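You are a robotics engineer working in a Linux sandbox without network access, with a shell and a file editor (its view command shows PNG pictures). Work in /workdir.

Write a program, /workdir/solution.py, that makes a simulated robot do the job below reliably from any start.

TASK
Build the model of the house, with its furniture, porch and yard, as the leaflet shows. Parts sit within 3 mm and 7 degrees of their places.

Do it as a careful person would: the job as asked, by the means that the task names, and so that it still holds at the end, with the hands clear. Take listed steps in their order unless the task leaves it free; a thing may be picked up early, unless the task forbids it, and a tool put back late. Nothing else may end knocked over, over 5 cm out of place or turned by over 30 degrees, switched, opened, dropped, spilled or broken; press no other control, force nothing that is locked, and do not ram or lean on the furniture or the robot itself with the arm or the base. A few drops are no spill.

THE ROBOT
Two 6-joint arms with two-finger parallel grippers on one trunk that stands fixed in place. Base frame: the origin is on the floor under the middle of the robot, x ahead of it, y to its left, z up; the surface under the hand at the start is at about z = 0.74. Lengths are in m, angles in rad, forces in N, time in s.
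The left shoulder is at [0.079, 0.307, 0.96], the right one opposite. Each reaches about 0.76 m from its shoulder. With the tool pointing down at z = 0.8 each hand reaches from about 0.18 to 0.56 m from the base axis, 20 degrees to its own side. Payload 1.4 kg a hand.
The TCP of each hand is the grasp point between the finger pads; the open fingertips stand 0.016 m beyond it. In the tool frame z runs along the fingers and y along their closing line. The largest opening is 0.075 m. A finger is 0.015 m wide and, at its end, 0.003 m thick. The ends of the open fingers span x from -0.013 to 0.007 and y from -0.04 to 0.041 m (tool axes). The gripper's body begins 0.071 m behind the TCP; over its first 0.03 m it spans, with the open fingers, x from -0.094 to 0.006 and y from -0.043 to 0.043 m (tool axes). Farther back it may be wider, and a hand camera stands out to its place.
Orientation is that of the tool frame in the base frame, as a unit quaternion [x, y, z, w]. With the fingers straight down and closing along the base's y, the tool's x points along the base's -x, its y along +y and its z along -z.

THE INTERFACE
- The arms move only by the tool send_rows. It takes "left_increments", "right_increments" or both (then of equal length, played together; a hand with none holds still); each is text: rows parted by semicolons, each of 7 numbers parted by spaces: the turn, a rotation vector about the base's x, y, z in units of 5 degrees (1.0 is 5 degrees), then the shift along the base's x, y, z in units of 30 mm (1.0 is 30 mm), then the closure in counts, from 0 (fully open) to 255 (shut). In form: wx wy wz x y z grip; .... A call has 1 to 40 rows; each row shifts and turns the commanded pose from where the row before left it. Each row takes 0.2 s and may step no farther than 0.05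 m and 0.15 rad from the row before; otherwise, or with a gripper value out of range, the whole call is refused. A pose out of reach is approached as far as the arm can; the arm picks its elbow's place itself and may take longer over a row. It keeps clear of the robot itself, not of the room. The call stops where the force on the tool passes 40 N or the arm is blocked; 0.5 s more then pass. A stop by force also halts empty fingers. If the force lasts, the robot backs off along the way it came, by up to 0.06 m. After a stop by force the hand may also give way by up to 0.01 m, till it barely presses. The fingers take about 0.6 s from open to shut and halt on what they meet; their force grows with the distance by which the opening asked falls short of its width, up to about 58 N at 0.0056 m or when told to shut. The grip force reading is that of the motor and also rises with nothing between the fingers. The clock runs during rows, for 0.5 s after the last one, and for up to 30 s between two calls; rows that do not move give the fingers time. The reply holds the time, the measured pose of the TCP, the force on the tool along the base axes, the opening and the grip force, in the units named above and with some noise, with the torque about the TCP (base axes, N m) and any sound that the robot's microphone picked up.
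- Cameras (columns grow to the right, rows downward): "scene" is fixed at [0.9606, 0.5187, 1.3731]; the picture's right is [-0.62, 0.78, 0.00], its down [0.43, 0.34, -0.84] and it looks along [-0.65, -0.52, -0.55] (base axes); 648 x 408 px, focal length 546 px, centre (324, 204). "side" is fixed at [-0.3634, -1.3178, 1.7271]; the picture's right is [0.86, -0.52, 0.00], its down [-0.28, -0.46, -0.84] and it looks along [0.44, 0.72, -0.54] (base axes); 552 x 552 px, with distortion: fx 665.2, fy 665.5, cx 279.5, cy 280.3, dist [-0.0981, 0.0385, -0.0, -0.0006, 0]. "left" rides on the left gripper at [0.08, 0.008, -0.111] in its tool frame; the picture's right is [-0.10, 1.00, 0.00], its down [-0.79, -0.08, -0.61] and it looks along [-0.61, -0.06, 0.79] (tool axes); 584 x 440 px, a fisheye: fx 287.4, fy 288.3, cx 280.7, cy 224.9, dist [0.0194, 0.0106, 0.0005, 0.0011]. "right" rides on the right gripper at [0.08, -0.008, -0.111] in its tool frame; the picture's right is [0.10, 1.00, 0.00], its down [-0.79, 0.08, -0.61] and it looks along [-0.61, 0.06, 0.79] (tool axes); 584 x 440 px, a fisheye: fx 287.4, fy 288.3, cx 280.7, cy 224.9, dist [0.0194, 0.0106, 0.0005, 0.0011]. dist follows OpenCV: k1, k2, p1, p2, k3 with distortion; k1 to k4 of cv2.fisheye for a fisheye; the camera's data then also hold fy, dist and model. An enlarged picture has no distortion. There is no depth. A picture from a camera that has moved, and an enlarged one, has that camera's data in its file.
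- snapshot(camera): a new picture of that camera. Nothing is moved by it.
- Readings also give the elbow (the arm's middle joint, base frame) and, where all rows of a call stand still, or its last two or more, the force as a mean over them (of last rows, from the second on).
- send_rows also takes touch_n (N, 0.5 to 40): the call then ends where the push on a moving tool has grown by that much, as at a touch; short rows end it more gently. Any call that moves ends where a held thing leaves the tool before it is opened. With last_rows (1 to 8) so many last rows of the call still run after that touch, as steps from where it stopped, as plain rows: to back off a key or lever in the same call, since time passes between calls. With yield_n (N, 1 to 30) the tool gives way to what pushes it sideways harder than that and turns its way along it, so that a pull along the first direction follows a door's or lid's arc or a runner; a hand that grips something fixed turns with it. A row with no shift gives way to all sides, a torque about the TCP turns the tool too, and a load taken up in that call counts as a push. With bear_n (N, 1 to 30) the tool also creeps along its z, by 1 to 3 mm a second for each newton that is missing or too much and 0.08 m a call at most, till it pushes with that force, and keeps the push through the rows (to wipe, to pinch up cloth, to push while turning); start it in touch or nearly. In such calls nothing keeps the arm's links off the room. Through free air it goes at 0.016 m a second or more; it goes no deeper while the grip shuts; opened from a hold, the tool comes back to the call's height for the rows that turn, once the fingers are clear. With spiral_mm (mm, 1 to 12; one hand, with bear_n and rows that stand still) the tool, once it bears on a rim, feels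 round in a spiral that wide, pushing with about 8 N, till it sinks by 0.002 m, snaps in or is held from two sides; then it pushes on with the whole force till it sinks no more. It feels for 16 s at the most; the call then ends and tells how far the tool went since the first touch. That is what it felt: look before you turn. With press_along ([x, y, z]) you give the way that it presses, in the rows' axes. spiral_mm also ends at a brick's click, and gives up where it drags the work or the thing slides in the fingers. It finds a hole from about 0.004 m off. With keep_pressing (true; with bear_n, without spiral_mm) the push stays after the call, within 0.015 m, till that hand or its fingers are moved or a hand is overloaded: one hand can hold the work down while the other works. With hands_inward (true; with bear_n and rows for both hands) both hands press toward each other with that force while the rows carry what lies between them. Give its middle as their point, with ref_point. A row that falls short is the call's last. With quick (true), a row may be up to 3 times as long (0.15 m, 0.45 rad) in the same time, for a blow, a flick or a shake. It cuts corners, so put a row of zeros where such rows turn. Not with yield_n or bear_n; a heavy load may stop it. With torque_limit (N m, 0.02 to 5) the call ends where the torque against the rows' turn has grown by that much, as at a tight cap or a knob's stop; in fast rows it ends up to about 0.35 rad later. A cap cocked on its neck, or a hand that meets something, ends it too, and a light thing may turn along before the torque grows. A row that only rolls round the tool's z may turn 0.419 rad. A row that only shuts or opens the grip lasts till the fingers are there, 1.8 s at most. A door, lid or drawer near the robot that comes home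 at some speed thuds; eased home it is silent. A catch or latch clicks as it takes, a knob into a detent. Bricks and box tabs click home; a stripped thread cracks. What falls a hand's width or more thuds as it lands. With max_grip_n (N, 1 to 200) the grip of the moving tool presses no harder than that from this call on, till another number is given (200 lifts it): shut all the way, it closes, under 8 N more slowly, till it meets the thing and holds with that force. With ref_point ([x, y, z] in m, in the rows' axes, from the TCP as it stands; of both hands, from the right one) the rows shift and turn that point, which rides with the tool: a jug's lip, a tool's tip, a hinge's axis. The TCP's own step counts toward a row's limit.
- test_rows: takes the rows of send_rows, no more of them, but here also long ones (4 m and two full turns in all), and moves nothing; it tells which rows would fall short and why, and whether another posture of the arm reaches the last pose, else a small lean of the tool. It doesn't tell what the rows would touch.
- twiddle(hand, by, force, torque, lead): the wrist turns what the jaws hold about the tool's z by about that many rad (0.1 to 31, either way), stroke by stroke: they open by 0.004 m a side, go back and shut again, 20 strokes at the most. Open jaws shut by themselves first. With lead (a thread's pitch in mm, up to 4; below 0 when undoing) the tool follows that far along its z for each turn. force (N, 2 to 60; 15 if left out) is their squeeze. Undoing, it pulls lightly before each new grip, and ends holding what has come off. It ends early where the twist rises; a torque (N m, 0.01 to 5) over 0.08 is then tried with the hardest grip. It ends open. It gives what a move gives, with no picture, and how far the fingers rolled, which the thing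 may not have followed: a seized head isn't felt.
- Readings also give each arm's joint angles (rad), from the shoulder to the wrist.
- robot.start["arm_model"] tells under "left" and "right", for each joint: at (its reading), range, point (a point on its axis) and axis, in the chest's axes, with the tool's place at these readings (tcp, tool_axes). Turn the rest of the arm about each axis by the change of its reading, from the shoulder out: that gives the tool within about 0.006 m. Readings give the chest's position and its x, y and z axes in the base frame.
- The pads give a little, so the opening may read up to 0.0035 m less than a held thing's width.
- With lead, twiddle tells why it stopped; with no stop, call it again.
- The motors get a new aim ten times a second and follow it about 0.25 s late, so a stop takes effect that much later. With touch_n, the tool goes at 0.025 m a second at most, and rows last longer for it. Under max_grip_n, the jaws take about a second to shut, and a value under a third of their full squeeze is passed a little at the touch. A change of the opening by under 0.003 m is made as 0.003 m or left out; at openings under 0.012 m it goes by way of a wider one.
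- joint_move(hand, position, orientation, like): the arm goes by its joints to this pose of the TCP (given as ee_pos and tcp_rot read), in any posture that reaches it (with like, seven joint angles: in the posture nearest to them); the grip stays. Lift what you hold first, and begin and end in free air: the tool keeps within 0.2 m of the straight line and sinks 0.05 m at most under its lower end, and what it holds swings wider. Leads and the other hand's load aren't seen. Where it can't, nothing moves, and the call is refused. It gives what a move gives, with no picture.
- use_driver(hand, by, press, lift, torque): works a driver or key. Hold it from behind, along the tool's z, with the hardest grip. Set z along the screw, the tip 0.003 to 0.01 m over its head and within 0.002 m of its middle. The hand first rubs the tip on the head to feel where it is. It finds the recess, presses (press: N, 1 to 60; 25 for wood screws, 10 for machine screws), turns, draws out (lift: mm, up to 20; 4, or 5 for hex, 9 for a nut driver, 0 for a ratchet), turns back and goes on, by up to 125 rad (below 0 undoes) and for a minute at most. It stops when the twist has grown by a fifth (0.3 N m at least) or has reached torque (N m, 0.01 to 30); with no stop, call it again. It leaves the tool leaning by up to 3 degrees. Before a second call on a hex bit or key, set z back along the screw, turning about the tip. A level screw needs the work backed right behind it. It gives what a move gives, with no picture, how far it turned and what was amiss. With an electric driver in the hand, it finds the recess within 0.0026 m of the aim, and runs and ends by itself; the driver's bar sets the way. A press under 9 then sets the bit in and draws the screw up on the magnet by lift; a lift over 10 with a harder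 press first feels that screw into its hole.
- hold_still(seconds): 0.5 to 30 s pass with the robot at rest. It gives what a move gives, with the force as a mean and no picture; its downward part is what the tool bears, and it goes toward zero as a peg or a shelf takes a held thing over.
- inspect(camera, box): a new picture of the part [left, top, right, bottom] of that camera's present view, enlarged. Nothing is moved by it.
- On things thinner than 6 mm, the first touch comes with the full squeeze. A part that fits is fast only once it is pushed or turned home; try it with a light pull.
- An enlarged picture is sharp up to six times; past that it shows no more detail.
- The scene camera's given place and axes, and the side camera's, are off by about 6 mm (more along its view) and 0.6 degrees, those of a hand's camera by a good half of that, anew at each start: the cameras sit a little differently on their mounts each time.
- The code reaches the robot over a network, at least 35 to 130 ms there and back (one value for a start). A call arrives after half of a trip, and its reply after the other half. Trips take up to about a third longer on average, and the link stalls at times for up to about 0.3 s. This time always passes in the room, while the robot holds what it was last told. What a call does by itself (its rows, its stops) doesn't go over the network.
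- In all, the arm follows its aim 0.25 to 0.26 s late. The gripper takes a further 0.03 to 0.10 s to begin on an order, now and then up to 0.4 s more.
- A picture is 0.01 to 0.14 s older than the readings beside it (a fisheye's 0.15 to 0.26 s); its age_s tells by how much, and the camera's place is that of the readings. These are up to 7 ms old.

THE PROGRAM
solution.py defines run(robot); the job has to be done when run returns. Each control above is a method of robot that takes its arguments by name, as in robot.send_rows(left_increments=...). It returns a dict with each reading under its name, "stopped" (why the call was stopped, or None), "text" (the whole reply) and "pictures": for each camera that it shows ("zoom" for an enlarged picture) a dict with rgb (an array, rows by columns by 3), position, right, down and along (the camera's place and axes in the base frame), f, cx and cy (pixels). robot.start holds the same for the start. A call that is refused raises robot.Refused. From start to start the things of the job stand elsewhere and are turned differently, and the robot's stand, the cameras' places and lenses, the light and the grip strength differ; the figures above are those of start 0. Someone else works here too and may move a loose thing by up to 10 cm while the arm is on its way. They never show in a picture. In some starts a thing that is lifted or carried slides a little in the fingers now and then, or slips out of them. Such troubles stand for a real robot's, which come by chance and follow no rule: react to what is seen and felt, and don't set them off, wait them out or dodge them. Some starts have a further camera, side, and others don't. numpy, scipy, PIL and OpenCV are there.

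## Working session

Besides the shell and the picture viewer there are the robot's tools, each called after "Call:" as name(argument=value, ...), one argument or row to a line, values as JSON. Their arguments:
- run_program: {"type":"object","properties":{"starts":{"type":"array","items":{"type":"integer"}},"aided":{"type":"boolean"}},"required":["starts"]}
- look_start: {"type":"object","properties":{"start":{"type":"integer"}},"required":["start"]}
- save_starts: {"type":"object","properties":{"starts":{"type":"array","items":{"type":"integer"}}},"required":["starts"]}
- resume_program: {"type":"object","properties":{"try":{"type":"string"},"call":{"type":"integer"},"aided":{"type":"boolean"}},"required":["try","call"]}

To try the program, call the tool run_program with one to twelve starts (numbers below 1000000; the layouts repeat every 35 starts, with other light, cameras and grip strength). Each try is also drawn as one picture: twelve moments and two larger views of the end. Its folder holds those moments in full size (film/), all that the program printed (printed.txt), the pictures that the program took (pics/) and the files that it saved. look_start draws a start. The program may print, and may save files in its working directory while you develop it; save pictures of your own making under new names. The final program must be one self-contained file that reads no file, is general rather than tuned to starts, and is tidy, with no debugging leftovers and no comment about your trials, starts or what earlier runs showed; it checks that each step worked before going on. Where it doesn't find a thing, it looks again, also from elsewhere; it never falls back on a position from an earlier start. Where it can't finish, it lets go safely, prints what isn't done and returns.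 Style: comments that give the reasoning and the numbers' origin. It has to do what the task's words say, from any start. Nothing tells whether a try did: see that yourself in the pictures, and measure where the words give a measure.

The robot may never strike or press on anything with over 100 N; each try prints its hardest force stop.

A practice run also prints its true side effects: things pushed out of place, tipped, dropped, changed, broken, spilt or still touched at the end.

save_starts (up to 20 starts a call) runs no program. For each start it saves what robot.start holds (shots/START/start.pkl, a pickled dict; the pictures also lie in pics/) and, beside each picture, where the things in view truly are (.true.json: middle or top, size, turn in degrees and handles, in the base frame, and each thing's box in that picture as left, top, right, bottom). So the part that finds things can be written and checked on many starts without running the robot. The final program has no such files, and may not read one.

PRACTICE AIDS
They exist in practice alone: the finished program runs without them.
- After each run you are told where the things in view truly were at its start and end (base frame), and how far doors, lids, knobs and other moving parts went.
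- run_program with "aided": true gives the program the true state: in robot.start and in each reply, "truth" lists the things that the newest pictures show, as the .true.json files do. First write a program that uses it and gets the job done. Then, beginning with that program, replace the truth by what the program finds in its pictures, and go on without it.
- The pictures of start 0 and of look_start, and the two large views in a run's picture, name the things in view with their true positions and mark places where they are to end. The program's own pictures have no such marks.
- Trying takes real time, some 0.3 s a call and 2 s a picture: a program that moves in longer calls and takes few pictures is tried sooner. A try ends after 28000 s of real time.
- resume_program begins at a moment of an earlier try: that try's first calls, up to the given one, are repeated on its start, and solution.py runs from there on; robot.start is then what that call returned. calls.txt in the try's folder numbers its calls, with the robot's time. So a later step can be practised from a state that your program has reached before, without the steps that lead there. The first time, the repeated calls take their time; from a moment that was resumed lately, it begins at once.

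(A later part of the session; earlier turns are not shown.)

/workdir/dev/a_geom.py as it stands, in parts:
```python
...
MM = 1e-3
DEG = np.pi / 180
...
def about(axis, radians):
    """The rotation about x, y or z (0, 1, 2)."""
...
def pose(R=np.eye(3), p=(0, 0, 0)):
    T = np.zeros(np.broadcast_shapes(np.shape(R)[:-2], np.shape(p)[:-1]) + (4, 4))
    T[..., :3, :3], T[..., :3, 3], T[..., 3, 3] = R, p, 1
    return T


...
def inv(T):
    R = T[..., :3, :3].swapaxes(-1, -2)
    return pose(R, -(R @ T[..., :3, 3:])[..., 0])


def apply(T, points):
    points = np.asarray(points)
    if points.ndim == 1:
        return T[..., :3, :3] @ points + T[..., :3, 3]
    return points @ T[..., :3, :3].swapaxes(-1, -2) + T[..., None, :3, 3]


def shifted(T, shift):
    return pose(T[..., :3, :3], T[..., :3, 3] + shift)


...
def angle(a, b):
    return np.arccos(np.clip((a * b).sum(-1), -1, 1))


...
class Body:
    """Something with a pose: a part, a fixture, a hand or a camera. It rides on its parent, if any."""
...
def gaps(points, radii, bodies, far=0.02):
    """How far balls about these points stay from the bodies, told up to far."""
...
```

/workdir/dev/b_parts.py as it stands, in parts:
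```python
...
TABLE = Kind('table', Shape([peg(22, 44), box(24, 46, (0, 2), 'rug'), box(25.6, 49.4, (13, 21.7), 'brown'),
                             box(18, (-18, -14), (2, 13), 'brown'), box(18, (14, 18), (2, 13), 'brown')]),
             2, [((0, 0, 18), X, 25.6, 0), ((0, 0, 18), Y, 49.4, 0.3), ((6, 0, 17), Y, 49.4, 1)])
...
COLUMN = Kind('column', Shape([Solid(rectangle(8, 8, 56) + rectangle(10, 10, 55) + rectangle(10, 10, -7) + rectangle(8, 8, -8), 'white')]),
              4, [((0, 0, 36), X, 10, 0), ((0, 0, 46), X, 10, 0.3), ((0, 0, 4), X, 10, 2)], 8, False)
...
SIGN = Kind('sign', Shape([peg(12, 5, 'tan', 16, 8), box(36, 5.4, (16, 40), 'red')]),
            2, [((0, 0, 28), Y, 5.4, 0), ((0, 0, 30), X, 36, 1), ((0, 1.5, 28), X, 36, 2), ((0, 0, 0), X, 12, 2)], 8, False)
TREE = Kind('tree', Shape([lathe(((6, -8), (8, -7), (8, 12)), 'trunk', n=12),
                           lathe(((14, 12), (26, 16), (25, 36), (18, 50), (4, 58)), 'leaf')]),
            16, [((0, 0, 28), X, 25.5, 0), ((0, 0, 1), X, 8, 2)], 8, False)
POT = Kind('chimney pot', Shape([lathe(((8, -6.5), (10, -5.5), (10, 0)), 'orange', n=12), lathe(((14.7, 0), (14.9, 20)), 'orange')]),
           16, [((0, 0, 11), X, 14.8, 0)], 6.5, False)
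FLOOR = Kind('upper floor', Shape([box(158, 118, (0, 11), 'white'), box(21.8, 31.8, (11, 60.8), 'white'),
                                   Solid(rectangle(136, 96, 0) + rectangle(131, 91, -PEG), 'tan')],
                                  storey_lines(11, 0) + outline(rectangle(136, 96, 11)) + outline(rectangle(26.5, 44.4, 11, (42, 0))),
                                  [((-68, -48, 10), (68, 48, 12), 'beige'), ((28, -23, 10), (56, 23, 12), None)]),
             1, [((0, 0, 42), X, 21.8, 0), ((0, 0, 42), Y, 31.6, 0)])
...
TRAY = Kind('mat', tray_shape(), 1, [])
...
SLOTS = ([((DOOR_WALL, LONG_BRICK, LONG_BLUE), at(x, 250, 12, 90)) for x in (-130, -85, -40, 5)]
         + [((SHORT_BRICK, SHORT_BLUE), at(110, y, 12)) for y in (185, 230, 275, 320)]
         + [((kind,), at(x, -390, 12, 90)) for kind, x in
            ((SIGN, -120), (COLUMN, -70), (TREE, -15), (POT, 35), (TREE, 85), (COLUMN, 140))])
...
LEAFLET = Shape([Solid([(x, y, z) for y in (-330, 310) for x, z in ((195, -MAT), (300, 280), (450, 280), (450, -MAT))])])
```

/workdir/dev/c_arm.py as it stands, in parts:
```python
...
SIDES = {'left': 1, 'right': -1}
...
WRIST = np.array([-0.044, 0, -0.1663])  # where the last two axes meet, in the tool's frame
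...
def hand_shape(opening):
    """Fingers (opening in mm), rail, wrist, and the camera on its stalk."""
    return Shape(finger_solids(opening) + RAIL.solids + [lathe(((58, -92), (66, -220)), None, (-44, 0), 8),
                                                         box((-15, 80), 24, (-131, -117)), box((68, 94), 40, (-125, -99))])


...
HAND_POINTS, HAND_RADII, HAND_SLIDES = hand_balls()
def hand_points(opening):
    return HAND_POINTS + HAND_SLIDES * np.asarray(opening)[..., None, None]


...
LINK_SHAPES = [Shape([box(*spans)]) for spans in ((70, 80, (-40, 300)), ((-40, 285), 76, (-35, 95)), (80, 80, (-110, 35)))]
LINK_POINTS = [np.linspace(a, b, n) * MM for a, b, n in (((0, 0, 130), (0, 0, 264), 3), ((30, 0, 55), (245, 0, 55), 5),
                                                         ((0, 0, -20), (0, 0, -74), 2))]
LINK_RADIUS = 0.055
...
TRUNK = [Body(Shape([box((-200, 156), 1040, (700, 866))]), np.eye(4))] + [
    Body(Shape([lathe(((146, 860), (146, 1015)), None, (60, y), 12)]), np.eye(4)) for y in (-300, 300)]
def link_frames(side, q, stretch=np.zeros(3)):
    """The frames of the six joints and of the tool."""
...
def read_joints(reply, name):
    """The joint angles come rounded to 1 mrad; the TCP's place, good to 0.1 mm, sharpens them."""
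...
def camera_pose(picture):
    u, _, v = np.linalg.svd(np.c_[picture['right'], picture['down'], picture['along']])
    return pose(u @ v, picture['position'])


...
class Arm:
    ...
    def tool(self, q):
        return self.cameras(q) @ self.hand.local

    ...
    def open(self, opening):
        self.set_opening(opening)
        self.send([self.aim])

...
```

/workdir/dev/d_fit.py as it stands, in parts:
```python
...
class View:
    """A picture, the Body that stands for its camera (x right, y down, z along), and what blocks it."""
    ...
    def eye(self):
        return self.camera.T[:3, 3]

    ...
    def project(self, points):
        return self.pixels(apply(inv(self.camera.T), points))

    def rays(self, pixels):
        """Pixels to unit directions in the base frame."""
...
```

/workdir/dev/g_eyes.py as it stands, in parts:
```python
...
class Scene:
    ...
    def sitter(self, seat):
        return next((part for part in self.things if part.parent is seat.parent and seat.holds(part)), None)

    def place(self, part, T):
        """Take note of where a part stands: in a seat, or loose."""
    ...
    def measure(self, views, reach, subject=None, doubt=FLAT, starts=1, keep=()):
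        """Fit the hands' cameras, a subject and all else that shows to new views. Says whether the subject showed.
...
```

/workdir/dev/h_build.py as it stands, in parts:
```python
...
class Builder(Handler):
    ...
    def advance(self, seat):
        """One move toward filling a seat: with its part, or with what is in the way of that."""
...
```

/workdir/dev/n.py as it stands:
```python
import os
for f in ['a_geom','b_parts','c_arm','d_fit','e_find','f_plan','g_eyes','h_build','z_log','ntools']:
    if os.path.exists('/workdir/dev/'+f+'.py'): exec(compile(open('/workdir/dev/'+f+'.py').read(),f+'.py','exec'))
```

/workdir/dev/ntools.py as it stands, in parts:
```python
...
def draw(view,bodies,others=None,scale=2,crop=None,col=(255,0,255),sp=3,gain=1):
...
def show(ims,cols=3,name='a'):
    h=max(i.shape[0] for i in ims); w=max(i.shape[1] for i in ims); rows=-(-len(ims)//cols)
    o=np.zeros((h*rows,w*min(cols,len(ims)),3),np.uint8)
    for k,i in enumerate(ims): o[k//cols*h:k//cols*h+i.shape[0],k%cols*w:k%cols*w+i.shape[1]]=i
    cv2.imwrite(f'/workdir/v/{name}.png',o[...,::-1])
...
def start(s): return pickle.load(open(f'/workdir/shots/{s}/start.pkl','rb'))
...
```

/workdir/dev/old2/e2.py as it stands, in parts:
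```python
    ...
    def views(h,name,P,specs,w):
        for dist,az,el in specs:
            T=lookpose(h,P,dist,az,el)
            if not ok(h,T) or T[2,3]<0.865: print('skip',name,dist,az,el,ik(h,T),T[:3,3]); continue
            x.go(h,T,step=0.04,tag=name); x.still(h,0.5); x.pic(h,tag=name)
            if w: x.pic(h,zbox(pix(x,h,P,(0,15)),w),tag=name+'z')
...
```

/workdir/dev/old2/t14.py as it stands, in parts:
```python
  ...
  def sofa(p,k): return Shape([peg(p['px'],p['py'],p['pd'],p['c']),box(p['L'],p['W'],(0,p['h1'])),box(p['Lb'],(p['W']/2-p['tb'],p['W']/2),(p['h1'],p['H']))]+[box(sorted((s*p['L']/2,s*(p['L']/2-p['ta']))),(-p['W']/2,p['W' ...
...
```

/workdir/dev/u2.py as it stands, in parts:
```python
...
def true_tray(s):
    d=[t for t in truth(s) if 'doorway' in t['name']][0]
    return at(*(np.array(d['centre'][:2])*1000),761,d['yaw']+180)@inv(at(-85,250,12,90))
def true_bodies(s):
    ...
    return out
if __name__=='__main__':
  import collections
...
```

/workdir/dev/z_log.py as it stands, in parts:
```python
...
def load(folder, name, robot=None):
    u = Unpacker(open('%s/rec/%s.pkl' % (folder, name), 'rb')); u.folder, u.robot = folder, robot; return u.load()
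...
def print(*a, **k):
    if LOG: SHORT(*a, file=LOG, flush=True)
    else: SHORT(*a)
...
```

```bash
cd /workdir/dev; cat > u4.py <<'EOF'
if 'MM' not in globals(): exec(open('n.py').read())
use('u2.py')
def world(s):
    class R: start=start(s)
    b=Dry(R); B=true_bodies(s); b.tray.local=true_tray(s); b.things.append(b.tray); b.leaflet=Body(LEAFLET,np.eye(4),b.tray); b.unseen=[]
    def add(kind,T): b.place(next(p for p in b.parts if p.kind is kind and p not in b.things),T)
    for x in B:
        if x.kind is not TRAY:
            T=x.T
            if x.tilt>60:
                R=x.T[:3,:3]@(about(1,86*DEG) if x.kind is TABLE else about(0,-90*DEG)); c=x.middle; T=pose(R,c-R@x.shape.middle); T=shifted(T,Z*(.74-apply(T,x.shape.corners)[:,2].min()))
            elif x.tilt>1: T=shifted(T,Z*.002)
            add(x.kind,T)
    for p in b.missing: add(p.kind,b.tray.T@SLOTS[{TREE:12,POT:11}.get(p.kind,12)][1])
    return b
class Dry(Builder):
    def perform(self,part,action,a,*m):
        if action=='take':
            a.load=part; a.opening=m[1]-MM; tool=part.T@m[0]; part.parent=a.hand; part.local=inv(m[0]); self.txt+=a.name[0].upper()+'%.0f'%(angle(tool[:3,2],-Z)/DEG)+('' if part.kind is self.want else '['+part.kind.name+']')
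        elif action=='put':
            a.load=None; tool=m[0].T@m[1]@inv(part.local); self.place(part,m[0].T@m[1]); self.txt+='>%.0f'%(angle(tool[:3,2],-Z)/DEG)+'*'*(m[0] not in self.seats)
        else:
            a.load=None; b=m[1]; b.load=part; b.opening=m[3]-MM; part.parent=b.hand; part.local=inv(m[2]); self.txt+='=PASS'+b.name[0]
def simulate(s,verbose=False,b=None):
    b=b or world(s); line=[]
    for seat in b.seats:
        b.txt=''; b.want=seat.kind; t=time.time()
        for _ in range(10):
            if b.sitter(seat): break
            try: b.advance(seat)
            except Trouble as e: b.txt+='FAIL'; break
        if not b.sitter(seat):
            b.txt+='!!'
            for a in b.arms: a.load=None
            b.place(next(p for p in b.parts if p.kind is seat.kind and p not in b.done),seat.T)
        if verbose or any(k in b.txt for k in ('*','!!','PASS')): line.append('%s:%s(%.0fs)'%(seat.kind.name.replace(' ','')[:8],b.txt,time.time()-t))
    print(s,*line,flush=True)
if __name__=='__main__':
    for s in map(int,sys.argv[2:]) if len(sys.argv)>2 else range(35): simulate(s,int(sys.argv[1]))
EOF
export OMP_NUM_THREADS=1 OPENBLAS_NUM_THREADS=1; time python3 u4.py 1 0 && (nohup python3 u4.py 0 > /tmp/u4.txt 2>&1 &)
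```

```text
0 sofa:L0>0*R0>0(2s) table:L10>10*R0>0(1s) doorwayw:L0>0(0s) longbric:L10>10(0s) shortbri:L20>20(0s) shortbri:L10>10(0s) column:R0>0(0s) column:R0>0(0s) porchroo:L0>0(0s) sign:R10>10(0s) tree:R0>0(0s) tree:R0>0(0s) upperflo:R10>10(0s) bed:L10>10(0s) longblue:L10>10(0s) longblue:R20>20(0s) shortblu:L30>30(0s) shortblu:L20>20(0s) roof:R20>20(0s) chimneyp:R20>20(0s)
real	0m8.770s
user	0m8.609s
sys	0m0.156s
```

Call:
run_program(
  starts=[0,5,6],
)

```text
start 0: the program ran to its end; ended at 862 s after 226 calls; force stops 0; side effects: none; picture: runs/020_start0/film.png
truly, at the start (base frame, m): model lawn base middle [0.345, -0.031, 0.76], turned -94.0 degrees; brick doorway wall middle [0.245, 0.2, 0.788], turned -90.0 degrees; long brick wall middle [0.335, 0.2, 0.788], turned -90.0 degrees; short brick wall middle [0.44, 0.135, 0.788], turned 0.0 degrees; short brick wall middle [0.44, 0.225, 0.788], turned 0.0 degrees; long blue wall middle [0.2, 0.2, 0.788], turned -90.0 degrees; long blue wall middle [0.29, 0.2, 0.788], turned -90.0 degrees; short blue wall middle [0.44, 0.18, 0.788], turned 0.0 degrees; short blue wall middle [0.44, 0.27, 0.788], turned 0.0 degrees; tiny dining table middle [0.215, 0.335, 0.764], turned -90.0 degrees; tiny sofa middle [0.314, 0.432, 0.755], turned 177.0 degrees; tiny bed middle [0.295, 0.365, 0.764], turned 99.0 degrees; porch column middle [0.47, -0.44, 0.785], turned -90.0 degrees; porch column middle [0.26, -0.44, 0.785], turned -90.0 degrees; porch roof middle [0.432, 0.313, 0.761], turned -170.0 degrees; model tree middle [0.315, -0.44, 0.786], turned -90.0 degrees
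truly, at the end (base frame, m): model lawn base middle [0.345, -0.031, 0.76], turned -94.0 degrees; brick doorway wall middle [0.245, 0.2, 0.788], turned -90.0 degrees; long brick wall middle [0.335, 0.2, 0.788], turned -90.0 degrees; short brick wall middle [0.44, 0.135, 0.788], turned 0.0 degrees; short brick wall middle [0.44, 0.225, 0.788], turned 0.0 degrees; long blue wall middle [0.2, 0.2, 0.788], turned -90.0 degrees; long blue wall middle [0.29, 0.2, 0.788], turned -90.0 degrees; short blue wall middle [0.44, 0.18, 0.788], turned 0.0 degrees; short blue wall middle [0.44, 0.27, 0.788], turned 0.0 degrees; tiny dining table middle [0.215, 0.335, 0.764], turned -90.0 degrees; tiny sofa middle [0.314, 0.432, 0.755], turned 177.0 degrees; tiny bed middle [0.295, 0.365, 0.764], turned 99.0 degrees; porch column middle [0.47, -0.44, 0.785], turned -90.0 degrees; porch column middle [0.26, -0.44, 0.785], turned -90.0 degrees; porch roof middle [0.432, 0.313, 0.761], turned -170.0 degrees; model tree middle [0.315, -0.44, 0.786], turned -90.0 degrees
TROUBLE c113 step 1 the sofa does not show before the right hand
TROUBLE c130 step 1 no grasp brings the sofa to its place
TROUBLE c148 step 1 the sofa does not show before the right hand
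TROUBLE c159 step 1 the left arm stopped: a pose was out of reach
TROUBLE c164 step 1 the left arm stopped: a pose was out of reach
TROUBLE c169 step 1 the left arm stopped: a pose was out of reach
TROUBLE c174 step 1 the left arm stopped: a pose was out of reach
TROUBLE c179 step 1 the left arm stopped: a pose was out of reach
TROUBLE c184 step 1 the left arm stopped: a pose was out of reach
TROUBLE c189 step 1 the left arm stopped: a pose was out of reach
TROUBLE c194 step 1 the left arm stopped: a pose was out of reach
TROUBLE c199 step 1 the left arm stopped: a pose was out of reach
TROUBLE c204 step 1 the left arm stopped: a pose was out of reach
TROUBLE c209 step 1 the left arm stopped: a pose was out of reach
TROUBLE c214 step 1 the left arm stopped: a pose was out of reach
TROUBLE c219 step 1 the left arm stopped: a pose was out of reach
TROUBLE c224 step 1 the left arm stopped: a pose was out of reach
seated 0 worst [0 0] confirms 26
time 582 calls 226

start 5: the program ran to its end; ended at 1024 s after 341 calls; force stops 0; side effects: none; picture: runs/020_start5/film.png
truly, at the start (base frame, m): model lawn base middle [0.395, -0.1, 0.76], turned -90.0 degrees; brick doorway wall middle [0.295, 0.15, 0.788], turned -90.0 degrees; long brick wall middle [0.385, 0.15, 0.788], turned -90.0 degrees; short brick wall middle [0.49, 0.085, 0.788], turned 0.0 degrees; short brick wall middle [0.49, 0.175, 0.788], turned 0.0 degrees; long blue wall middle [0.25, 0.15, 0.788], turned -90.0 degrees; long blue wall middle [0.34, 0.15, 0.788], turned -90.0 degrees; short blue wall middle [0.49, 0.13, 0.788], turned 0.0 degrees; short blue wall middle [0.49, 0.22, 0.788], turned 0.0 degrees; tiny dining table middle [0.265, 0.285, 0.764], turned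 -90.0 degrees; tiny sofa middle [0.485, 0.39, 0.755], turned -159.0 degrees; tiny bed middle [0.377, 0.385, 0.755], turned -26.0 degrees; porch column middle [0.52, -0.49, 0.785], turned -90.0 degrees; porch column middle [0.31, -0.49, 0.785], turned -90.0 degrees; porch roof middle [0.593, 0.269, 0.757], turned -121.0 degrees; model tree middle [0.373, -0.432, 0.782], turned 1.0 degrees
truly, at the end (base frame, m): model lawn base middle [0.395, -0.1, 0.76], turned -90.0 degrees; brick doorway wall middle [0.262, -0.533, 0.758], turned 104.0 degrees; long brick wall middle [0.385, 0.15, 0.788], turned -90.0 degrees; short brick wall middle [0.49, 0.085, 0.788], turned 0.0 degrees; short brick wall middle [0.49, 0.175, 0.788], turned 0.0 degrees; long blue wall middle [0.25, 0.15, 0.788], turned -90.0 degrees; long blue wall middle [0.34, 0.15, 0.788], turned -90.0 degrees; short blue wall middle [0.49, 0.13, 0.788], turned 0.0 degrees; short blue wall middle [0.49, 0.22, 0.788], turned 0.0 degrees; tiny dining table middle [0.423, -0.132, 0.778], turned -90.0 degrees; tiny sofa middle [0.434, -0.072, 0.778], turned -90.0 degrees; tiny bed middle [0.377, 0.385, 0.755], turned -26.0 degrees; porch column middle [0.519, -0.49, 0.785], turned -90.0 degrees; porch column middle [0.344, -0.49, 0.766], turned -89.0 degrees; porch roof middle [0.594, 0.269, 0.757], turned -121.0 degrees; model tree middle [0.372, -0.432, 0.782], turned 1.0 degrees
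TROUBLE c242 step 3 no grasp brings the doorway wall to its place
TROUBLE c291 step 3 the right arm stopped: a pose was out of reach
TROUBLE c327 step 3 the sign did not go in
TROUBLE c334 step 3 the sign sits askew in the fingers
TROUBLE c334 step 3 no grasp brings the doorway wall to its place
TROUBLE c334 step 3 no grasp brings the doorway wall to its place
TROUBLE c334 step 3 no grasp brings the doorway wall to its place
TROUBLE c334 step 3 no grasp brings the doorway wall to its place
TROUBLE c334 step 3 no grasp brings the doorway wall to its place
TROUBLE c334 step 3 no grasp brings the doorway wall to its place
TROUBLE c334 step 3 no grasp brings the doorway wall to its place
TROUBLE c334 step 3 no grasp brings the doorway wall to its place
TROUBLE c334 step 3 no grasp brings the doorway wall to its place
TROUBLE c334 step 3 no grasp brings the doorway wall to its place
TROUBLE c334 step 3 no grasp brings the doorway wall to its place
TROUBLE c334 step 3 no grasp brings the doorway wall to its place
TROUBLE c334 step 3 no grasp brings the doorway wall to its place
seated 2 worst [0.2 0.9] confirms 18
time 914 calls 341

start 6: the program ran to its end; ended at 845 s after 360 calls; force stops 0; side effects: none; picture: runs/020_start6/film.png
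truly, at the start (base frame, m): model lawn base middle [0.359, -0.015, 0.76], turned -12.0 degrees; brick doorway wall middle [0.245, 0.2, 0.788], turned -90.0 degrees; long brick wall middle [0.335, 0.2, 0.788], turned -90.0 degrees; short brick wall middle [0.44, 0.135, 0.788], turned 0.0 degrees; short brick wall middle [0.44, 0.225, 0.788], turned 0.0 degrees; long blue wall middle [0.2, 0.2, 0.788], turned -90.0 degrees; long blue wall middle [0.29, 0.2, 0.788], turned -90.0 degrees; short blue wall middle [0.44, 0.18, 0.788], turned 0.0 degrees; short blue wall middle [0.44, 0.27, 0.788], turned 0.0 degrees; tiny dining table middle [0.241, 0.398, 0.764], turned -111.0 degrees; tiny sofa middle [0.491, 0.435, 0.755], turned 27.0 degrees; tiny bed middle [0.403, 0.306, 0.764], turned 85.0 degrees; porch column middle [0.47, -0.44, 0.785], turned -90.0 degrees; porch column middle [0.26, -0.44, 0.785], turned -90.0 degrees; porch roof middle [0.402, 0.38, 0.761], turned -43.0 degrees; model tree middle [0.315, -0.44, 0.786], turned -90.0 degrees
truly, at the end (base frame, m): model lawn base middle [0.359, -0.015, 0.76], turned -12.0 degrees; brick doorway wall middle [0.353, -0.039, 0.798], turned -12.0 degrees; long brick wall middle [0.376, 0.063, 0.798], turned -12.0 degrees; short brick wall middle [0.435, -0.003, 0.798], turned -102.0 degrees; short brick wall middle [0.294, 0.027, 0.798], turned -102.0 degrees; long blue wall middle [0.2, 0.2, 0.788], turned -90.0 degrees; long blue wall middle [0.29, 0.2, 0.788], turned -90.0 degrees; short blue wall middle [0.44, 0.18, 0.788], turned 0.0 degrees; short blue wall middle [0.44, 0.27, 0.788], turned 0.0 degrees; tiny dining table middle [0.396, 0.005, 0.778], turned 168.0 degrees; tiny sofa middle [0.34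, 0.03, 0.778], turned -13.0 degrees; tiny bed middle [0.403, 0.306, 0.764], turned 85.0 degrees; porch column middle [0.47, -0.44, 0.785], turned -90.0 degrees; porch column middle [0.329, -0.062, 0.795], turned -11.0 degrees; porch roof middle [0.402, 0.38, 0.761], turned -43.0 degrees; model tree middle [0.315, -0.44, 0.786], turned -90.0 degrees
TROUBLE c321 step 7 the column did not go in
TROUBLE c323 step 7 the left arm stopped: a pose was out of reach
TROUBLE c325 step 7 the left arm stopped: a pose was out of reach
TROUBLE c327 step 7 the left arm stopped: a pose was out of reach
TROUBLE c329 step 7 the left arm stopped: a pose was out of reach
TROUBLE c331 step 7 the left arm stopped: a pose was out of reach
TROUBLE c333 step 7 the left arm stopped: a pose was out of reach
TROUBLE c335 step 7 the left arm stopped: a pose was out of reach
TROUBLE c337 step 7 the left arm stopped: a pose was out of reach
TROUBLE c339 step 7 the left arm stopped: a pose was out of reach
TROUBLE c341 step 7 the left arm stopped: a pose was out of reach
TROUBLE c343 step 7 the left arm stopped: a pose was out of reach
TROUBLE c345 step 7 the left arm stopped: a pose was out of reach
TROUBLE c347 step 7 the left arm stopped: a pose was out of reach
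TROUBLE c349 step 7 the left arm stopped: a pose was out of reach
TROUBLE c351 step 7 the left arm stopped: a pose was out of reach
TROUBLE c353 step 7 the left arm stopped: a pose was out of reach
seated 6 worst [0.7 1. ] confirms 9
time 772 calls 360
```

```bash
cd /workdir/dev; cat > lg <<'EOF'
#!/bin/sh
# lg run from to : log between calls
python3 - "$@" <<'E'
import sys,re,glob
f=glob.glob('/workdir/runs/%s*/log.txt'%sys.argv[1])[0]; a,b=int(sys.argv[2]),int(sys.argv[3]); c=0
for l in open(f):
    m=re.search(r'\bc(\d+)\b',l)
    if m: c=int(m.group(1))
    if a<=c<=b and not l.startswith('Step') and (len(sys.argv)<5 or re.search(sys.argv[4],l)): print(re.sub(r'\[ ','[',re.sub(r'(?<=\S) +',' ',l.rstrip())).replace('. ',' ').replace('.]',']').replace('-0 ','0 ')[:200])
E
EOF
chmod +x lg; ./lg 020_start0 106 160 '^(?!   travel)'; python3 - <<'EOF'
import pickle
exec(open('n.py').read())
mv,s=pickle.load(open('/workdir/runs/020_start0/rec/moves.pkl','rb'))
for c in (159,160,161,164):
    n,k,r=mv[c-1]; print(c,n,{a:(len(b.split(';')) if isinstance(b,str) else b) for a,b in k.items()}, r['text'][:420] if c in (159,160) else '', r.get('left_joint angles'))
EOF
cat /tmp/u4.txt
```

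```text
  m34 c106 p[42] ok 0.2s | cam[0.1 -0.1 -0.1 0.3 -1.1 0 ]
  m35 c110 p[43] ok 0.2s | cam[0.1 -0.2 0 0 0.4 0.1]
  near chimney pot 0.45 (318.4 -358.2 755.8 yaw 25.0 lean 0.3) [0.3 1.5 27.6 0.6 -0.4 -0.5] 0.2s
STEP c110 t358
 TAKE c110 right sofa (179.5 -300.5 779.1 yaw -86.8 lean 47.7) width 49.6 lean 32 [0 1 10]
  m36 c113 p[44] FAILED 0.4s sofa 0.47/206 | cam[0 -0.1 0 0.3 -0.1 -1.4] sofa[0.3 -0.2 -2.8 -4.1 1.4 1.1]
TROUBLE c113 step 1 the sofa does not show before the right hand
STEP c113 t365
 confirm sofa (179.5 -300.5 779.1 yaw -86.8 lean 47.7)
  m37 c120 p[45] ok 0.2s lawn_base 0.43/11 sofa 0.40/239 | cam[-0.5 -0.1 0 1.2 0 0.8]
  m38 c124 p[46] ok 0.1s sofa 0.34/215 | cam[0 -0.3 0 0.4 -0.1 0 ]
  near sofa 0.30 (177.9 -299.4 761.8 yaw -89.4 lean 83.9) [6.4 -36.1 -2.4 -1.6 1.1 -17.3] 0.5s
STEP c124 t383
 confirm sofa (179.5 -300.5 779.1 yaw -86.8 lean 47.7)
  m39 c127 p[47] ok 0.1s | cam[0.1 0.1 0.2 0.4 0.7 -0.2]
  m40 c130 p[48] ok 0.1s | cam[0 -0.1 0.1 0.4 0.8 0.1]
  near sofa 0.49 (183.2 -301.8 775.9 yaw 93.0 lean 43.5) [-128.3 -1.2 125.5 3.7 -1.2 -3.2] 0.3s
STEP c130 t393
TROUBLE c130 step 1 no grasp brings the sofa to its place
STEP c130 t401
 confirm sofa (183.2 -301.8 775.9 yaw 93.0 lean 43.5)
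  m41 c133 p[49] ok 0.2s sofa 0.47/230 | cam[0.1 0 0.2 0.8 1.1 -0.2]
  m42 c135 p[50] ok 0.1s lawn_base 0.67/68 sofa 0.32/222 | cam[0 0.1 0.2 -0.4 -0.4 -0.5]
  near sofa 0.32 (170.5 -313.0 764.9 yaw 80.5 lean 35.8) [7.9 7.6 -12.2 -12.7 -11.2 -11 ] 0.4s
STEP c135 t411
 confirm sofa (183.2 -301.8 775.9 yaw 93.0 lean 43.5)
  m43 c141 p[51] ok 0.2s | cam[0.2 0.1 0 0 0.6 -1.2]
  m44 c144 p[52] ok 0.2s | cam[-0.1 0.2 0.1 0.2 0 0.5]
  near sofa 0.56 (181.5 -296.5 777.0 yaw -98.8 lean 54.8) [-124.3 0.2 106.8 -1.7 5.2 1.2] 0.5s
STEP c144 t430
 TAKE c144 right sofa (181.5 -296.5 777.0 yaw -98.8 lean 54.8) width 49.6 lean 27 [0 7 12]
  m45 c148 p[53] FAILED 0.3s lawn_base 0.35/8 sofa 0.35/205 | cam[0 0.2 0 -0.3 -0.2 -0.4] sofa[-0.6 -1.5 2.9 2.6 4.2 0.4]
TROUBLE c148 step 1 the sofa does not show before the right hand
STEP c148 t446
 confirm sofa (181.5 -296.5 777.0 yaw -98.8 lean 54.8)
  m46 c151 p[54] ok 0.1s lawn_base 0.58/23 | cam[0 -0.1 0.1 1.1 -0.2 -0.3]
  m47 c156 p[55] ok 0.1s lawn_base 0.58/66 sofa 0.31/227 | cam[-0.2 -0.2 0 0 -0.1 0 ]
  near sofa 0.31 (175.7 -297.3 775.0 yaw 90.0 lean 94.6) [163.9 -8.7 -44.6 -5.7 -0.8 -2.1] 0.8s
STEP c156 t461
 confirm sofa (181.5 -296.5 777.0 yaw -98.8 lean 54.8)
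TROUBLE c159 step 1 the left arm stopped: a pose was out of reach
STEP c160 t468
 confirm sofa (181.5 -296.5 777.0 yaw -98.8 lean 54.8)
159 send_rows {'left_increments': 5} t: 573.4
left_ee_pos: [0.0748, -0.1203, 0.9282]
left_tcp_rot: [0.409, 0.807, -0.227, 0.361]
left_ft_force: [1.0, -1.0, 1.1]
left_wrist_torque: [0.04, -0.03, -0.02]
left_opening: 0.0747
left_grip_force: 0.1
left_joint angles: [1.67, 0.119, 0.0, 2.105, 0.147, 2.049, 0.536]
left_elbow: [0.055, 0.2488, 1.222]
left hand out of reach, approached as far as the arm can: row 4 (row 4: the arm would meet the robot's body; shor [1.67, 0.119, 0.0, 2.105, 0.147, 2.049, 0.536]
160 send_rows {'left_increments': 4} t: 574.7
left_ee_pos: [0.0748, -0.1203, 0.9281]
left_tcp_rot: [0.409, 0.807, -0.227, 0.361]
left_ft_force: [0.8, 0.1, 0.4]
left_mean force: [0.27, -0.12, 0.91]
left_wrist_torque: [0.03, 0.0, -0.02]
left_opening: 0.0747
left_grip_force: 0.0
left_joint angles: [1.67, 0.119, 0.0, 2.105, 0.147, 2.049, 0.536]
left_elbow: [0.055, 0.2488, 1.222]
right_ee_pos: [0.2438, -0.4259, 0.9849]
right_tcp_rot: [0.297, 0.955, -0.006, 0 [1.67, 0.119, 0.0, 2.105, 0.147, 2.049, 0.536]
161 send_rows {'left_increments': 40}  [-0.412, -0.047, 0.0, 1.888, 1.192, 1.607, 0.049]
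164 send_rows {'left_increments': 5}  [1.663, 0.155, 0.0, 2.086, 0.136, 2.044, 0.529]
0 sofa:L0>0*R0>0(2s) table:L10>10*R0>0(1s)
1 table:L0>0*R0>0(1s) bed:L20>20*R0>0(2s)
2 table:L36>50*L0>0(2s)
3 sofa:L10>10*R0>0(1s) table:L10>10*R0>0(1s)
4 table:L10>10*R0>0(1s) bed:L10>10*R0>0(2s)
5 bed:L20>20*R0>0(1s)
6
7 bed:L10>10*R0>0(2s)
8 table:L0>0*R0>0(1s) bed:L30>30*R0>0(1s)
9 sofa:L0>0*R0>0(1s) table:L0>0*R0>0(1s) bed:L20>20*R0>0(2s)
10 table:L0>0*R0>0(1s) bed:L20>20*R10>10(2s)
11 bed:L20>20*R0>0(1s)
12 table:L10>10*R0>0(2s) bed:L20>20*R0>0(2s)
13 bed:L20>20*R0>0(2s)
14 table:L10>10*R0>0(2s) bed:L10>10*R10>10(2s)
15 sofa:L0>0*R10>10(1s) porchroo:L10>10*R0>0(1s) bed:L30>30*R10>10(3s)
16 bed:L20>20*R10>10(2s)
17 bed:L0>0*R0>0(3s)
18 sofa:L0>0*R0>0(1s) table:L0>0*R0>0(1s) bed:L20>20*R0>0(2s)
19 sofa:L0=PASSr>0(5s)
20 sofa:L50>40*L0>0(5s) table:L10>10*R0>0(1s) bed:L10>10*R10>10(2s)
21 sofa:L0>0*R0>0(2s) bed:L20>20*R0>0(2s)
22 table:L10>10*R0>0(3s) bed:L10>10*R10>10(3s)
23 bed:L10>10*R0>0(4s)
24 table:L0>0*R0>0(2s) bed:L20>20*R10>10(4s)
25 table:L10>10*R0>0(2s) bed:L10>10*R0>0(3s)
26 table:L10>10*R0>0(2s) bed:L10>10*R0>0(3s)
27 sofa:L0>0*R0>0(2s) table:L10>10*R0>0(3s) bed:L10>10*R0>0(2s)
28
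29 bed:L30>30*L0>0(7s)
30 bed:L0>0*R10>10(3s)
31 sofa:L0>0*R0>0(2s) bed:L20>20*R0>0(3s)
32 table:L10>10*R0>0(2s) bed:L0>0*R10>10(4s)
33 table:L10>10*R0>0(3s)
34 bed:L10>10*R0>0(3s)
```

```bash
cd /workdir/dev; ./lg 020_start0 0 106 'sofa|tray|fingers|missing' | head -30; python3 - <<'EOF'
exec(open('n.py').read())
F='/workdir/runs/020_start0'
ims=[]
for m in (43,44):
    sc,(views,*_)=load(F,'m%03d'%m); sofa=sc.parts[1]
    ims.append(draw(views[0],[Body(sofa.shape,sofa.T)]+[p for p in sc.things if getattr(p,'kind',0) in (FLOOR,TRAY)],scale=.9,sp=6))
show(ims,2)
EOF
```

```text
  fingers left [0.48 0.31] [0.3 -0.1 0.5 -0.6 -1.7 -4.2]
  fingers right [0.4 0.41] [0 -0.6 -0.2 4 -1 -7.5]
  tray (326.2 -63.1 749.3 yaw 0.3 lean 0.0)
 find_missing 1 roof upper_flo porch_roo table bed sofa chimney_p
  find sofa 1 700 0.40 (307.4 419.4 746.1 yaw 177.0 lean 1.9) 3.6s
  find sofa 9 700 0.35 (174.8 -291.1 759.8 yaw -88.2 lean 72.4) 10.8s
  find sofa 1 2300 0.29 (527.8 -234.6 745.5 yaw -82.3 lean 30.6) 4.7s
  find sofa 9 2300 0.41 (162.0 -321.9 762.2 yaw -87.4 lean 56.4) 32.5s
 confirm sofa (162.0 -321.9 762.2 yaw -87.4 lean 56.4)
  near sofa 0.49 (179.5 -300.5 779.1 yaw -86.8 lean 47.7) [1.1 8.7 0.1 17.5 21.3 16.9] 0.4s
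 still missing
  m26 c84 p[34] ok 0.3s lawn_base 0.57/20 sofa 0.42/112 | cam[-0.1 -0.1 0 0.2 -0.4 0.5]
  m27 c86 p[35] ok 0.3s lawn_base 0.80/292 sofa 0.42/112 | cam[0 0 0 0.4 -0.1 0.1]
```

View /workdir/v/a.png

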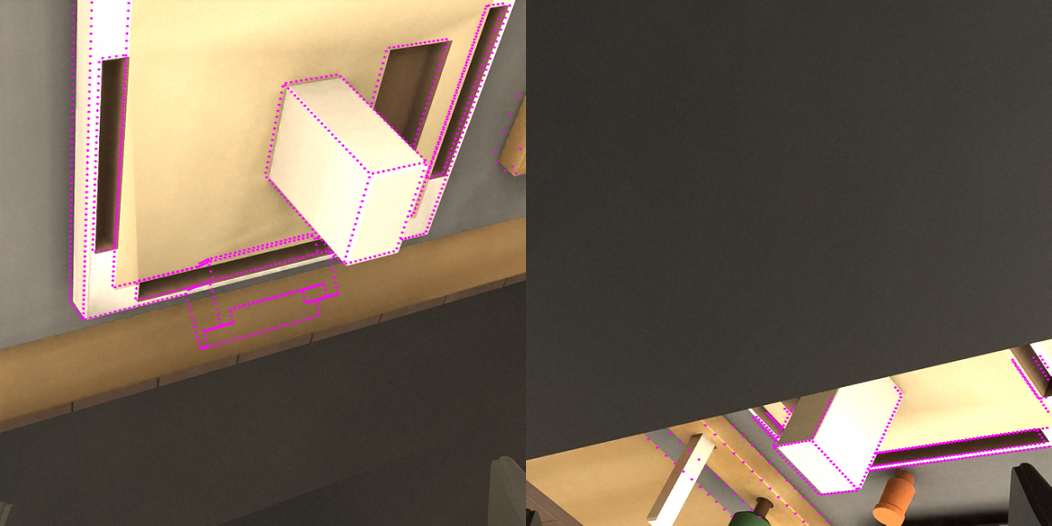

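```bash
cd /workdir/dev; ./lg 020_start5 205 292 'TAKE|PUT|TROUB|rel|shut|result|confirm|near|FAIL|DOUBT' | cut -c1-170; echo; ./lg 020_start6 296 323 '^(?!   travel)'; python3 - <<'EOF'
import pickle
for run,c in (('020_start5',291),('020_start6',323),('020_start6',325),('020_start0',159)):
    mv,s=pickle.load(open('/workdir/runs/%s/rec/moves.pkl'%run,'rb')) if 0 else (None,None)
EOF
python3 - <<'EOF'
exec(open('/workdir/dev/n.py').read())
for run,c in (('020_start5',291),('020_start6',323),('020_start6',325),('020_start0',159)):
    mv,s=pickle.load(open('/workdir/runs/%s/rec/moves.pkl'%run,'rb'))
    n,k,r=mv[c-1]; a=list(k)[0].split('_')[0]; print(run,c,a,r[a+'_ee_pos'],r[a+'_joint angles'],[l for l in r['text'].split('\n') if 'reach' in l])
EOF
```

```text
     rel [0.8 -0.4 0.1 0.1 0.2 0.1]
  result [0.8 -0.4 0.1 0.1 0.2 0.1] misfit 0.2 0.9
 TAKE c207 left table (251.7 278.3 756.6 yaw 90.4 lean 1.6) width 49.4 lean 32 [-6 0 17]
   shut 49.3 33.3 [-0.1 0.2 -0.1 -0.9 -0.2 -0.2]
 PUT c217 left table seat (414.8 -136.8 771.1 yaw -89.3 lean 0.0) lean 30
     rel [0.6 0.7 0 0.3 4.2 41.3]
     rel [0.3 -0.2 -0.2 0.4 -0.2 13.8]
     rel [-0.1 -0.3 0.2 -0.3 -0.1 0.3]
     rel [0.1 0 -0.2 -0.1 0.1 -0.2]
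  result [0.1 0 -0.2 -0.1 0.1 -0.2] misfit 0.2 0.2
TROUBLE c242 step 3 no grasp brings the doorway wall to its place
 confirm doorway_w (283.4 143.7 760.9 yaw 90.6 lean 0.1)
  m80 c245 p[96] ok 0.3s lawn_base 0.68/56 sign 0.34/70 | cam[-0.1 0.2 0 0.6 0.3 -0.1] DOUBT sign
  near doorway wall 0.60 (283.1 143.8 760.8 yaw 90.7 lean 0.2) [0.2 0 0.1 -0.3 0.2 -0.1] 0.4s
 confirm sign (271.2 96.7 795.4 yaw -46.3 lean 68.4)
  near sign 0.41 (294.1 106.0 781.8 yaw -94.0 lean 23.1) [48.6 -35.5 -4.4 22.9 9.2 -13.6] 0.3s
 TAKE c252 right sign (294.1 106.0 781.8 yaw -94.0 lean 23.1) width 5.4 lean 14 [0 0 28]
   shut 5.3 34.7 [0.1 1.9 -0.2 -10.9 -0.6 -0.3]
 PUT c264 right sign SPOT (254.9 -495.9 760.5 yaw 90.6 lean 0.1) lean 20
     rel [-2.6 5.1 -0.1 -5.6 -7.2 34.1]
     rel [-1.3 3.4 -1.1 -16.8 -8.5 25 ]
     rel [-0.9 2 -0.5 -11.4 -8.3 20 ]
     rel [-2 0.7 0.6 -0.3 -9.1 15.1]
TROUBLE c291 step 3 the right arm stopped: a pose was out of reach
 confirm column (305.3 -496.1 761.2 yaw 90.6 lean 0.1)

   glide c296 45 [0 -0.1 -0.1 0.1 0 -1.2] lead [-1 -2 -12 5 5 6] F [1 -1 0]
  m73 c298 p[108, 109] ok 0.9s lawn_base 0.81/971 short_bri 0.81/561 | cam[0 0.2 0 0.4 0.5 -0.2] cam[0 -0.1 0 0 -0.1 -0.1] short_bri[0 0 -0.2 0 -0.1 0.2]
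     rel [-0.2 0 -0.2 0.2 -0.3 -0.2]
  result [-0.2 0 -0.2 0.2 -0.3 -0.2] misfit 0.3 0.3
STEP c298 t685
 TAKE c298 right column (241.2 -449.5 761.2 yaw 87.6 lean 0.0) width 10.0 lean 0 [0 0 36]
  m74 c302 p[110] ok 0.4s sign 0.46/111 column 0.77/127 | cam[0.2 0 0.2 -0.2 1.1 1.2] column[0.5 -0.2 3.6 0.7 0.9 0.8]
   glide c303 38 [-0.3 -0.2 -0.3 0.5 -0.3 -0.9] lead [-12 7 -1 1 -5 -16] F [0 0 1]
   shut 9.0 37.6 [0.2 -0.1 0.3 -0.3 0.5 -1.2]
   glide c305 20 [-0.1 0 -0.1 0.2 -0.3 2.2] lead [-10 -3 -8 8 -1 -10] F [2 -1 -1]
STEP c305 t699
 PUT c305 right column seat (326.0 -74.6 771.3 yaw -14.5 lean 0.0) lean 0
  m75 c311 p[111, 112] ok 1.6s lawn_base 0.81/684 column 0.75/310 | cam[-0.3 0 0.2 0.6 -0.5 -0.1] cam[-0.2 0 0.1 -0.8 -0.1 -1 ] column[-0.7 0.2 -1.8 -0.6 0.1 0.4]
     rel [0.4 0.4 1.3 4.7 -2.5 77.1]
   fix c312 6 [-0.2 -0.1 0.5 1.3 -2.4 -0.1] lead [3 -14 7 5 5 7] F [1 1 0]
   glide c313 68 [0.1 0.1 0 -0.2 1.7 0.2] lead [0 -5 12 -7 -4 3] F [-1 0 1]
   fix c314 2 [0.2 -0.4 0 -0.2 0.7 0.3] lead [-4 -9 2 3 2 -7] F [1 2 -2]
  m76 c316 p[113, 114] ok 0.5s lawn_base 0.81/425 column 0.77/352 | cam[-0.1 0 0 0.1 -0.1 -0.6] cam[-0.1 0.3 0.2 -0.9 -0.2 -1.5] column[0.2 1 1 1.6 -0.1 -1 ]
     rel [0 0.9 -0.9 -3.1 0.2 11.4]
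   fix c317 3 [0.2 0.3 -0.1 -0.3 0.4 -0.8] lead [-1 -13 4 4 6 -4] F [0 0 0]
   glide c318 13 [0.1 -0.1 0 0.4 -0.1 9.6] lead [0 17 17 -25 7 -1] F [-1 0 5]
  m77 c320 p[115, 116] ok 0.3s lawn_base 0.81/424 column 0.78/324 | cam[0 0 0 0.2 0.2 -0.2] cam[0 -0.1 0 -0.1 -0.1 0.8] column[-0.1 -1.9 -0.2 -2.2 0.2 0.8]
     rel [0.3 -2 0.1 2.8 0.4 7.8]
   glide c321 16 [0 -0.5 0.1 1.3 1.5 -6.6] lead [-5 -5 -3 13 -8 -6] F [-1 0 0]
TROUBLE c321 step 7 the column did not go in
STEP c321 t733
 PUT c321 right column seat (325.7 -74.7 771.3 yaw -14.3 lean 0.1) lean 1
TROUBLE c323 step 7 the left arm stopped: a pose was out of reach
020_start5 291 right [0.2637, -0.4966, 0.8018] [-0.744, 0.216, 0.0, 2.344, 0.368, 1.803, 0.82] ["right hand out of reach, approached as far as the arm can: row 1 (row 1: the arm would meet the robot's body; short by 0.007 m and 0.017 rad)"]
020_start6 323 left [0.2107, 0.0209, 1.0152] [1.363, 0.272, 0.0, 1.471, 1.428, 2.311, 0.75] ['left hand out of reach, approached as far as the arm can: row 8 (row 8: the arm would meet the other arm; short by 0.015 m and 0.052 rad)']
020_start6 325 left [0.2107, 0.0209, 1.0152] [1.363, 0.272, 0.0, 1.471, 1.428, 2.311, 0.75] ['left hand out of reach, approached as far as the arm can: row 1 (row 1: the arm would meet the other arm; short by 0.008 m and 0.017 rad)']
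020_start0 159 left [0.0748, -0.1203, 0.9282] [1.67, 0.119, 0.0, 2.105, 0.147, 2.049, 0.536] ["left hand out of reach, approached as far as the arm can: row 4 (row 4: the arm would meet the robot's body; short by 0.011 m and 0.017 rad)"]
```

```bash
cd /workdir/dev; python3 - <<'EOF'
exec(open('/workdir/dev/n.py').read())
for run,c in (('020_start5',291),('020_start6',323),('020_start0',159)):
    mv,s=pickle.load(open('/workdir/runs/%s/rec/moves.pkl'%run,'rb'))
    n,k,r=mv[c-1]; a=list(k)[0].split('_')[0]; o='left' if a=='right' else 'right'
    F=link_frames(SIDES[a],read_joints(r,a)); G=link_frames(SIDES[o],read_joints(r,o))
    other=[Body(s,T) for s,T in zip([*LINK_SHAPES,hand_shape(30)],[*G[1:4],G[-1]])]
    H=apply(F[-1],hand_points(r[a+'_opening']))
    print(run,'wrist',apply(F[-1],WRIST).round(3),'j4',F[3][:3,3].round(3),'other tcp',G[-1][:3,3].round(3),G[3][:3,3].round(3))
    for name,obs in [('trunk',TRUNK)]+[('o%d'%i,[b]) for i,b in enumerate(other)]:
        g=gaps(H,HAND_RADII,obs,.1); print('  ',name,'hand %.0f'%(g.min()/MM),(HAND_POINTS[g.argmin()]/MM).round(),[(gaps(apply(T,P),LINK_RADIUS,obs,.1)/MM).round() for T,P in zip(F[1:4],LINK_POINTS)][1:])
p=start(0)['pictures']['scene']; v=View(p,Body(None,camera_pose(p))); r=v.rays(np.array([[424.,128],[410,60],[437,60]])); print(v.eye+r*((np.array([.866,1.0,1.0])-v.eye[2])/r[:,2])[:,None])
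F='/workdir/runs/020_start6'
sc,(views,*_)=load(F,'m076'); col=sc.arms[1].load
ims=[draw(v,[col,sc.base],sc.things,scale=.8,sp=6) for v in views]
sc,(views,*_)=load(F,'m074'); sg=[p for p in sc.parts if p.kind is SIGN][0]
ims+=[draw(views[0],[sg]+[p for p in sc.parts if p.kind is COLUMN],sc.things,scale=.8,sp=6)]
show(ims,3)
EOF
```

```text
020_start5 wrist [ 0.264 -0.487  0.974] j4 [ 0.252 -0.477  1.046] other tcp [ 0.345 -0.286  0.887] [ 0.297 -0.087  1.017]
   trunk hand 37 [-86. -50. -77.] [array([100., 100.,  72., 100., 100.]), array([100.,  53.])]
   o0 hand 100 [ 6. -0. 15.] [array([100., 100., 100., 100., 100.]), array([100., 100.])]
   o1 hand 100 [ 6. -0. 15.] [array([100., 100., 100., 100., 100.]), array([100., 100.])]
   o2 hand 100 [ 6. -0. 15.] [array([100., 100., 100., 100., 100.]), array([100., 100.])]
   o3 hand 79 [  80.    0. -111.] [array([100., 100., 100., 100., 100.]), array([100., 100.])]
020_start6 wrist [ 0.13  -0.033  1.157] j4 [ 0.131 -0.035  1.231] other tcp [ 0.33  -0.06   0.834] [ 0.372 -0.066  1.075]
   trunk hand 100 [ 6. -0. 15.] [array([100., 100., 100., 100., 100.]), array([100., 100.])]
   o0 hand 63 [-86. -50. -77.] [array([100., 100., 100., 100.,  75.]), array([75., 76.])]
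   o1 hand 33 [-86. -50. -77.] [array([100., 100., 100., 100.,  77.]), array([77., 78.])]
   o2 hand 52 [-86.   0. -77.] [array([100., 100., 100., 100., 100.]), array([100., 100.])]
   o3 hand 36 [ 6. -0. 15.] [array([100., 100., 100., 100., 100.]), array([100., 100.])]
020_start0 wrist [ 0.027 -0.032  1.068] j4 [0.032 0.019 1.121] other tcp [ 0.244 -0.426  0.985] [ 0.273 -0.445  1.227]
   trunk hand 44 [ 6.  3. 15.] [array([100., 100., 100., 100., 100.]), array([100., 100.])]
   o0 hand 68 [-86. -50. -77.] [array([100., 100., 100., 100., 100.]), array([100., 100.])]
   o1 hand 100 [ 6. -0. 15.] [array([100., 100., 100., 100., 100.]), array([100., 100.])]
   o2 hand 100 [ 6. -0. 15.] [array([100., 100., 100., 100., 100.]), array([100., 100.])]
   o3 hand 100 [ 6. -0. 15.] [array([100., 100., 100., 100., 100.]), array([100., 100.])]
[[-0.015  0.018  0.866]
 [-0.029 -0.039  1.   ]
 [-0.064  0.005  1.   ]]
```

View /workdir/v/a.png

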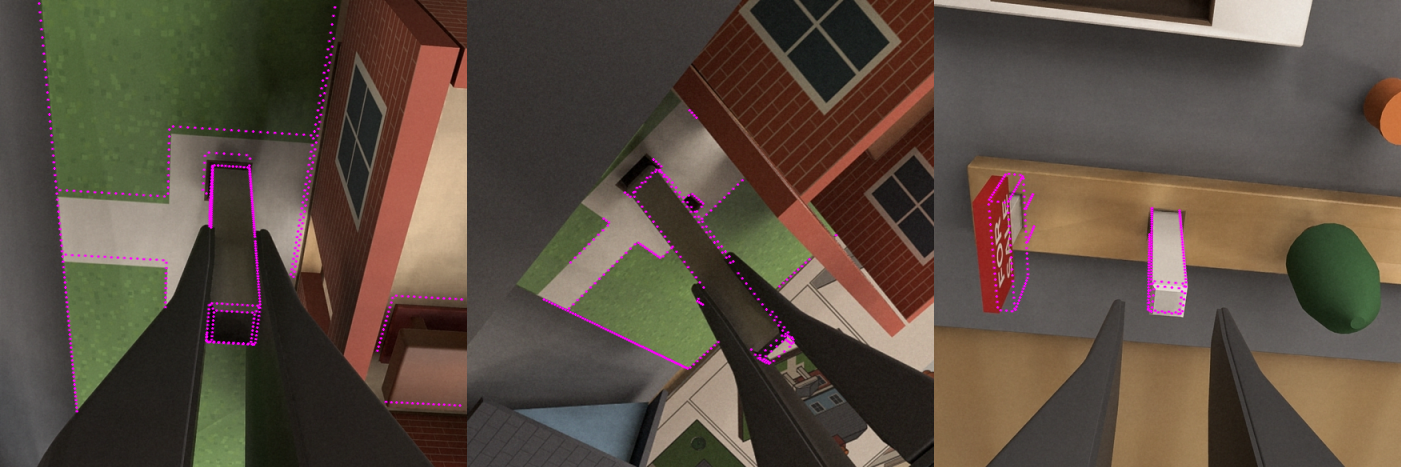

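```bash
cd /workdir/dev; python3 - <<'EOF'
exec(open('/workdir/dev/n.py').read())
F='/workdir/runs/020_start6'; ims=[]
for m in (76,77):
    sc,a=load(F,'m%03d'%m); col=sc.arms[1].load; sc.measure(*a); views=a[0]
    for v in views:
        u=v.project(apply(col.T,np.array([0,0,.008]))); crop=(u[0]-70,u[1]-90,u[0]+70,u[1]+90)
        ims.append(draw(v,[col,sc.base],sc.things,scale=2.4,sp=6,crop=crop,gain=1.6))
show(ims,4)
EOF
```

```text
  m1 c0 p[-1, -1] ok 0.3s lawn_base 0.81/425 column 0.77/352 | cam[-0.11 -0.04  0.01  0.14 -0.07 -0.65] cam[-0.11  0.26  0.16 -0.89 -0.2  -1.54] column[ 0.18  1.05  1.    1.65 -0.09 -0.96]
  m2 c0 p[-1, -1] ok 0.2s lawn_base 0.81/424 column 0.78/324 | cam[ 0.01 -0.02 -0.01  0.17  0.15 -0.18] cam[ 0.04 -0.07  0.02 -0.07 -0.07  0.81] column[-0.15 -1.86 -0.24 -2.25  0.16  0.75]
```

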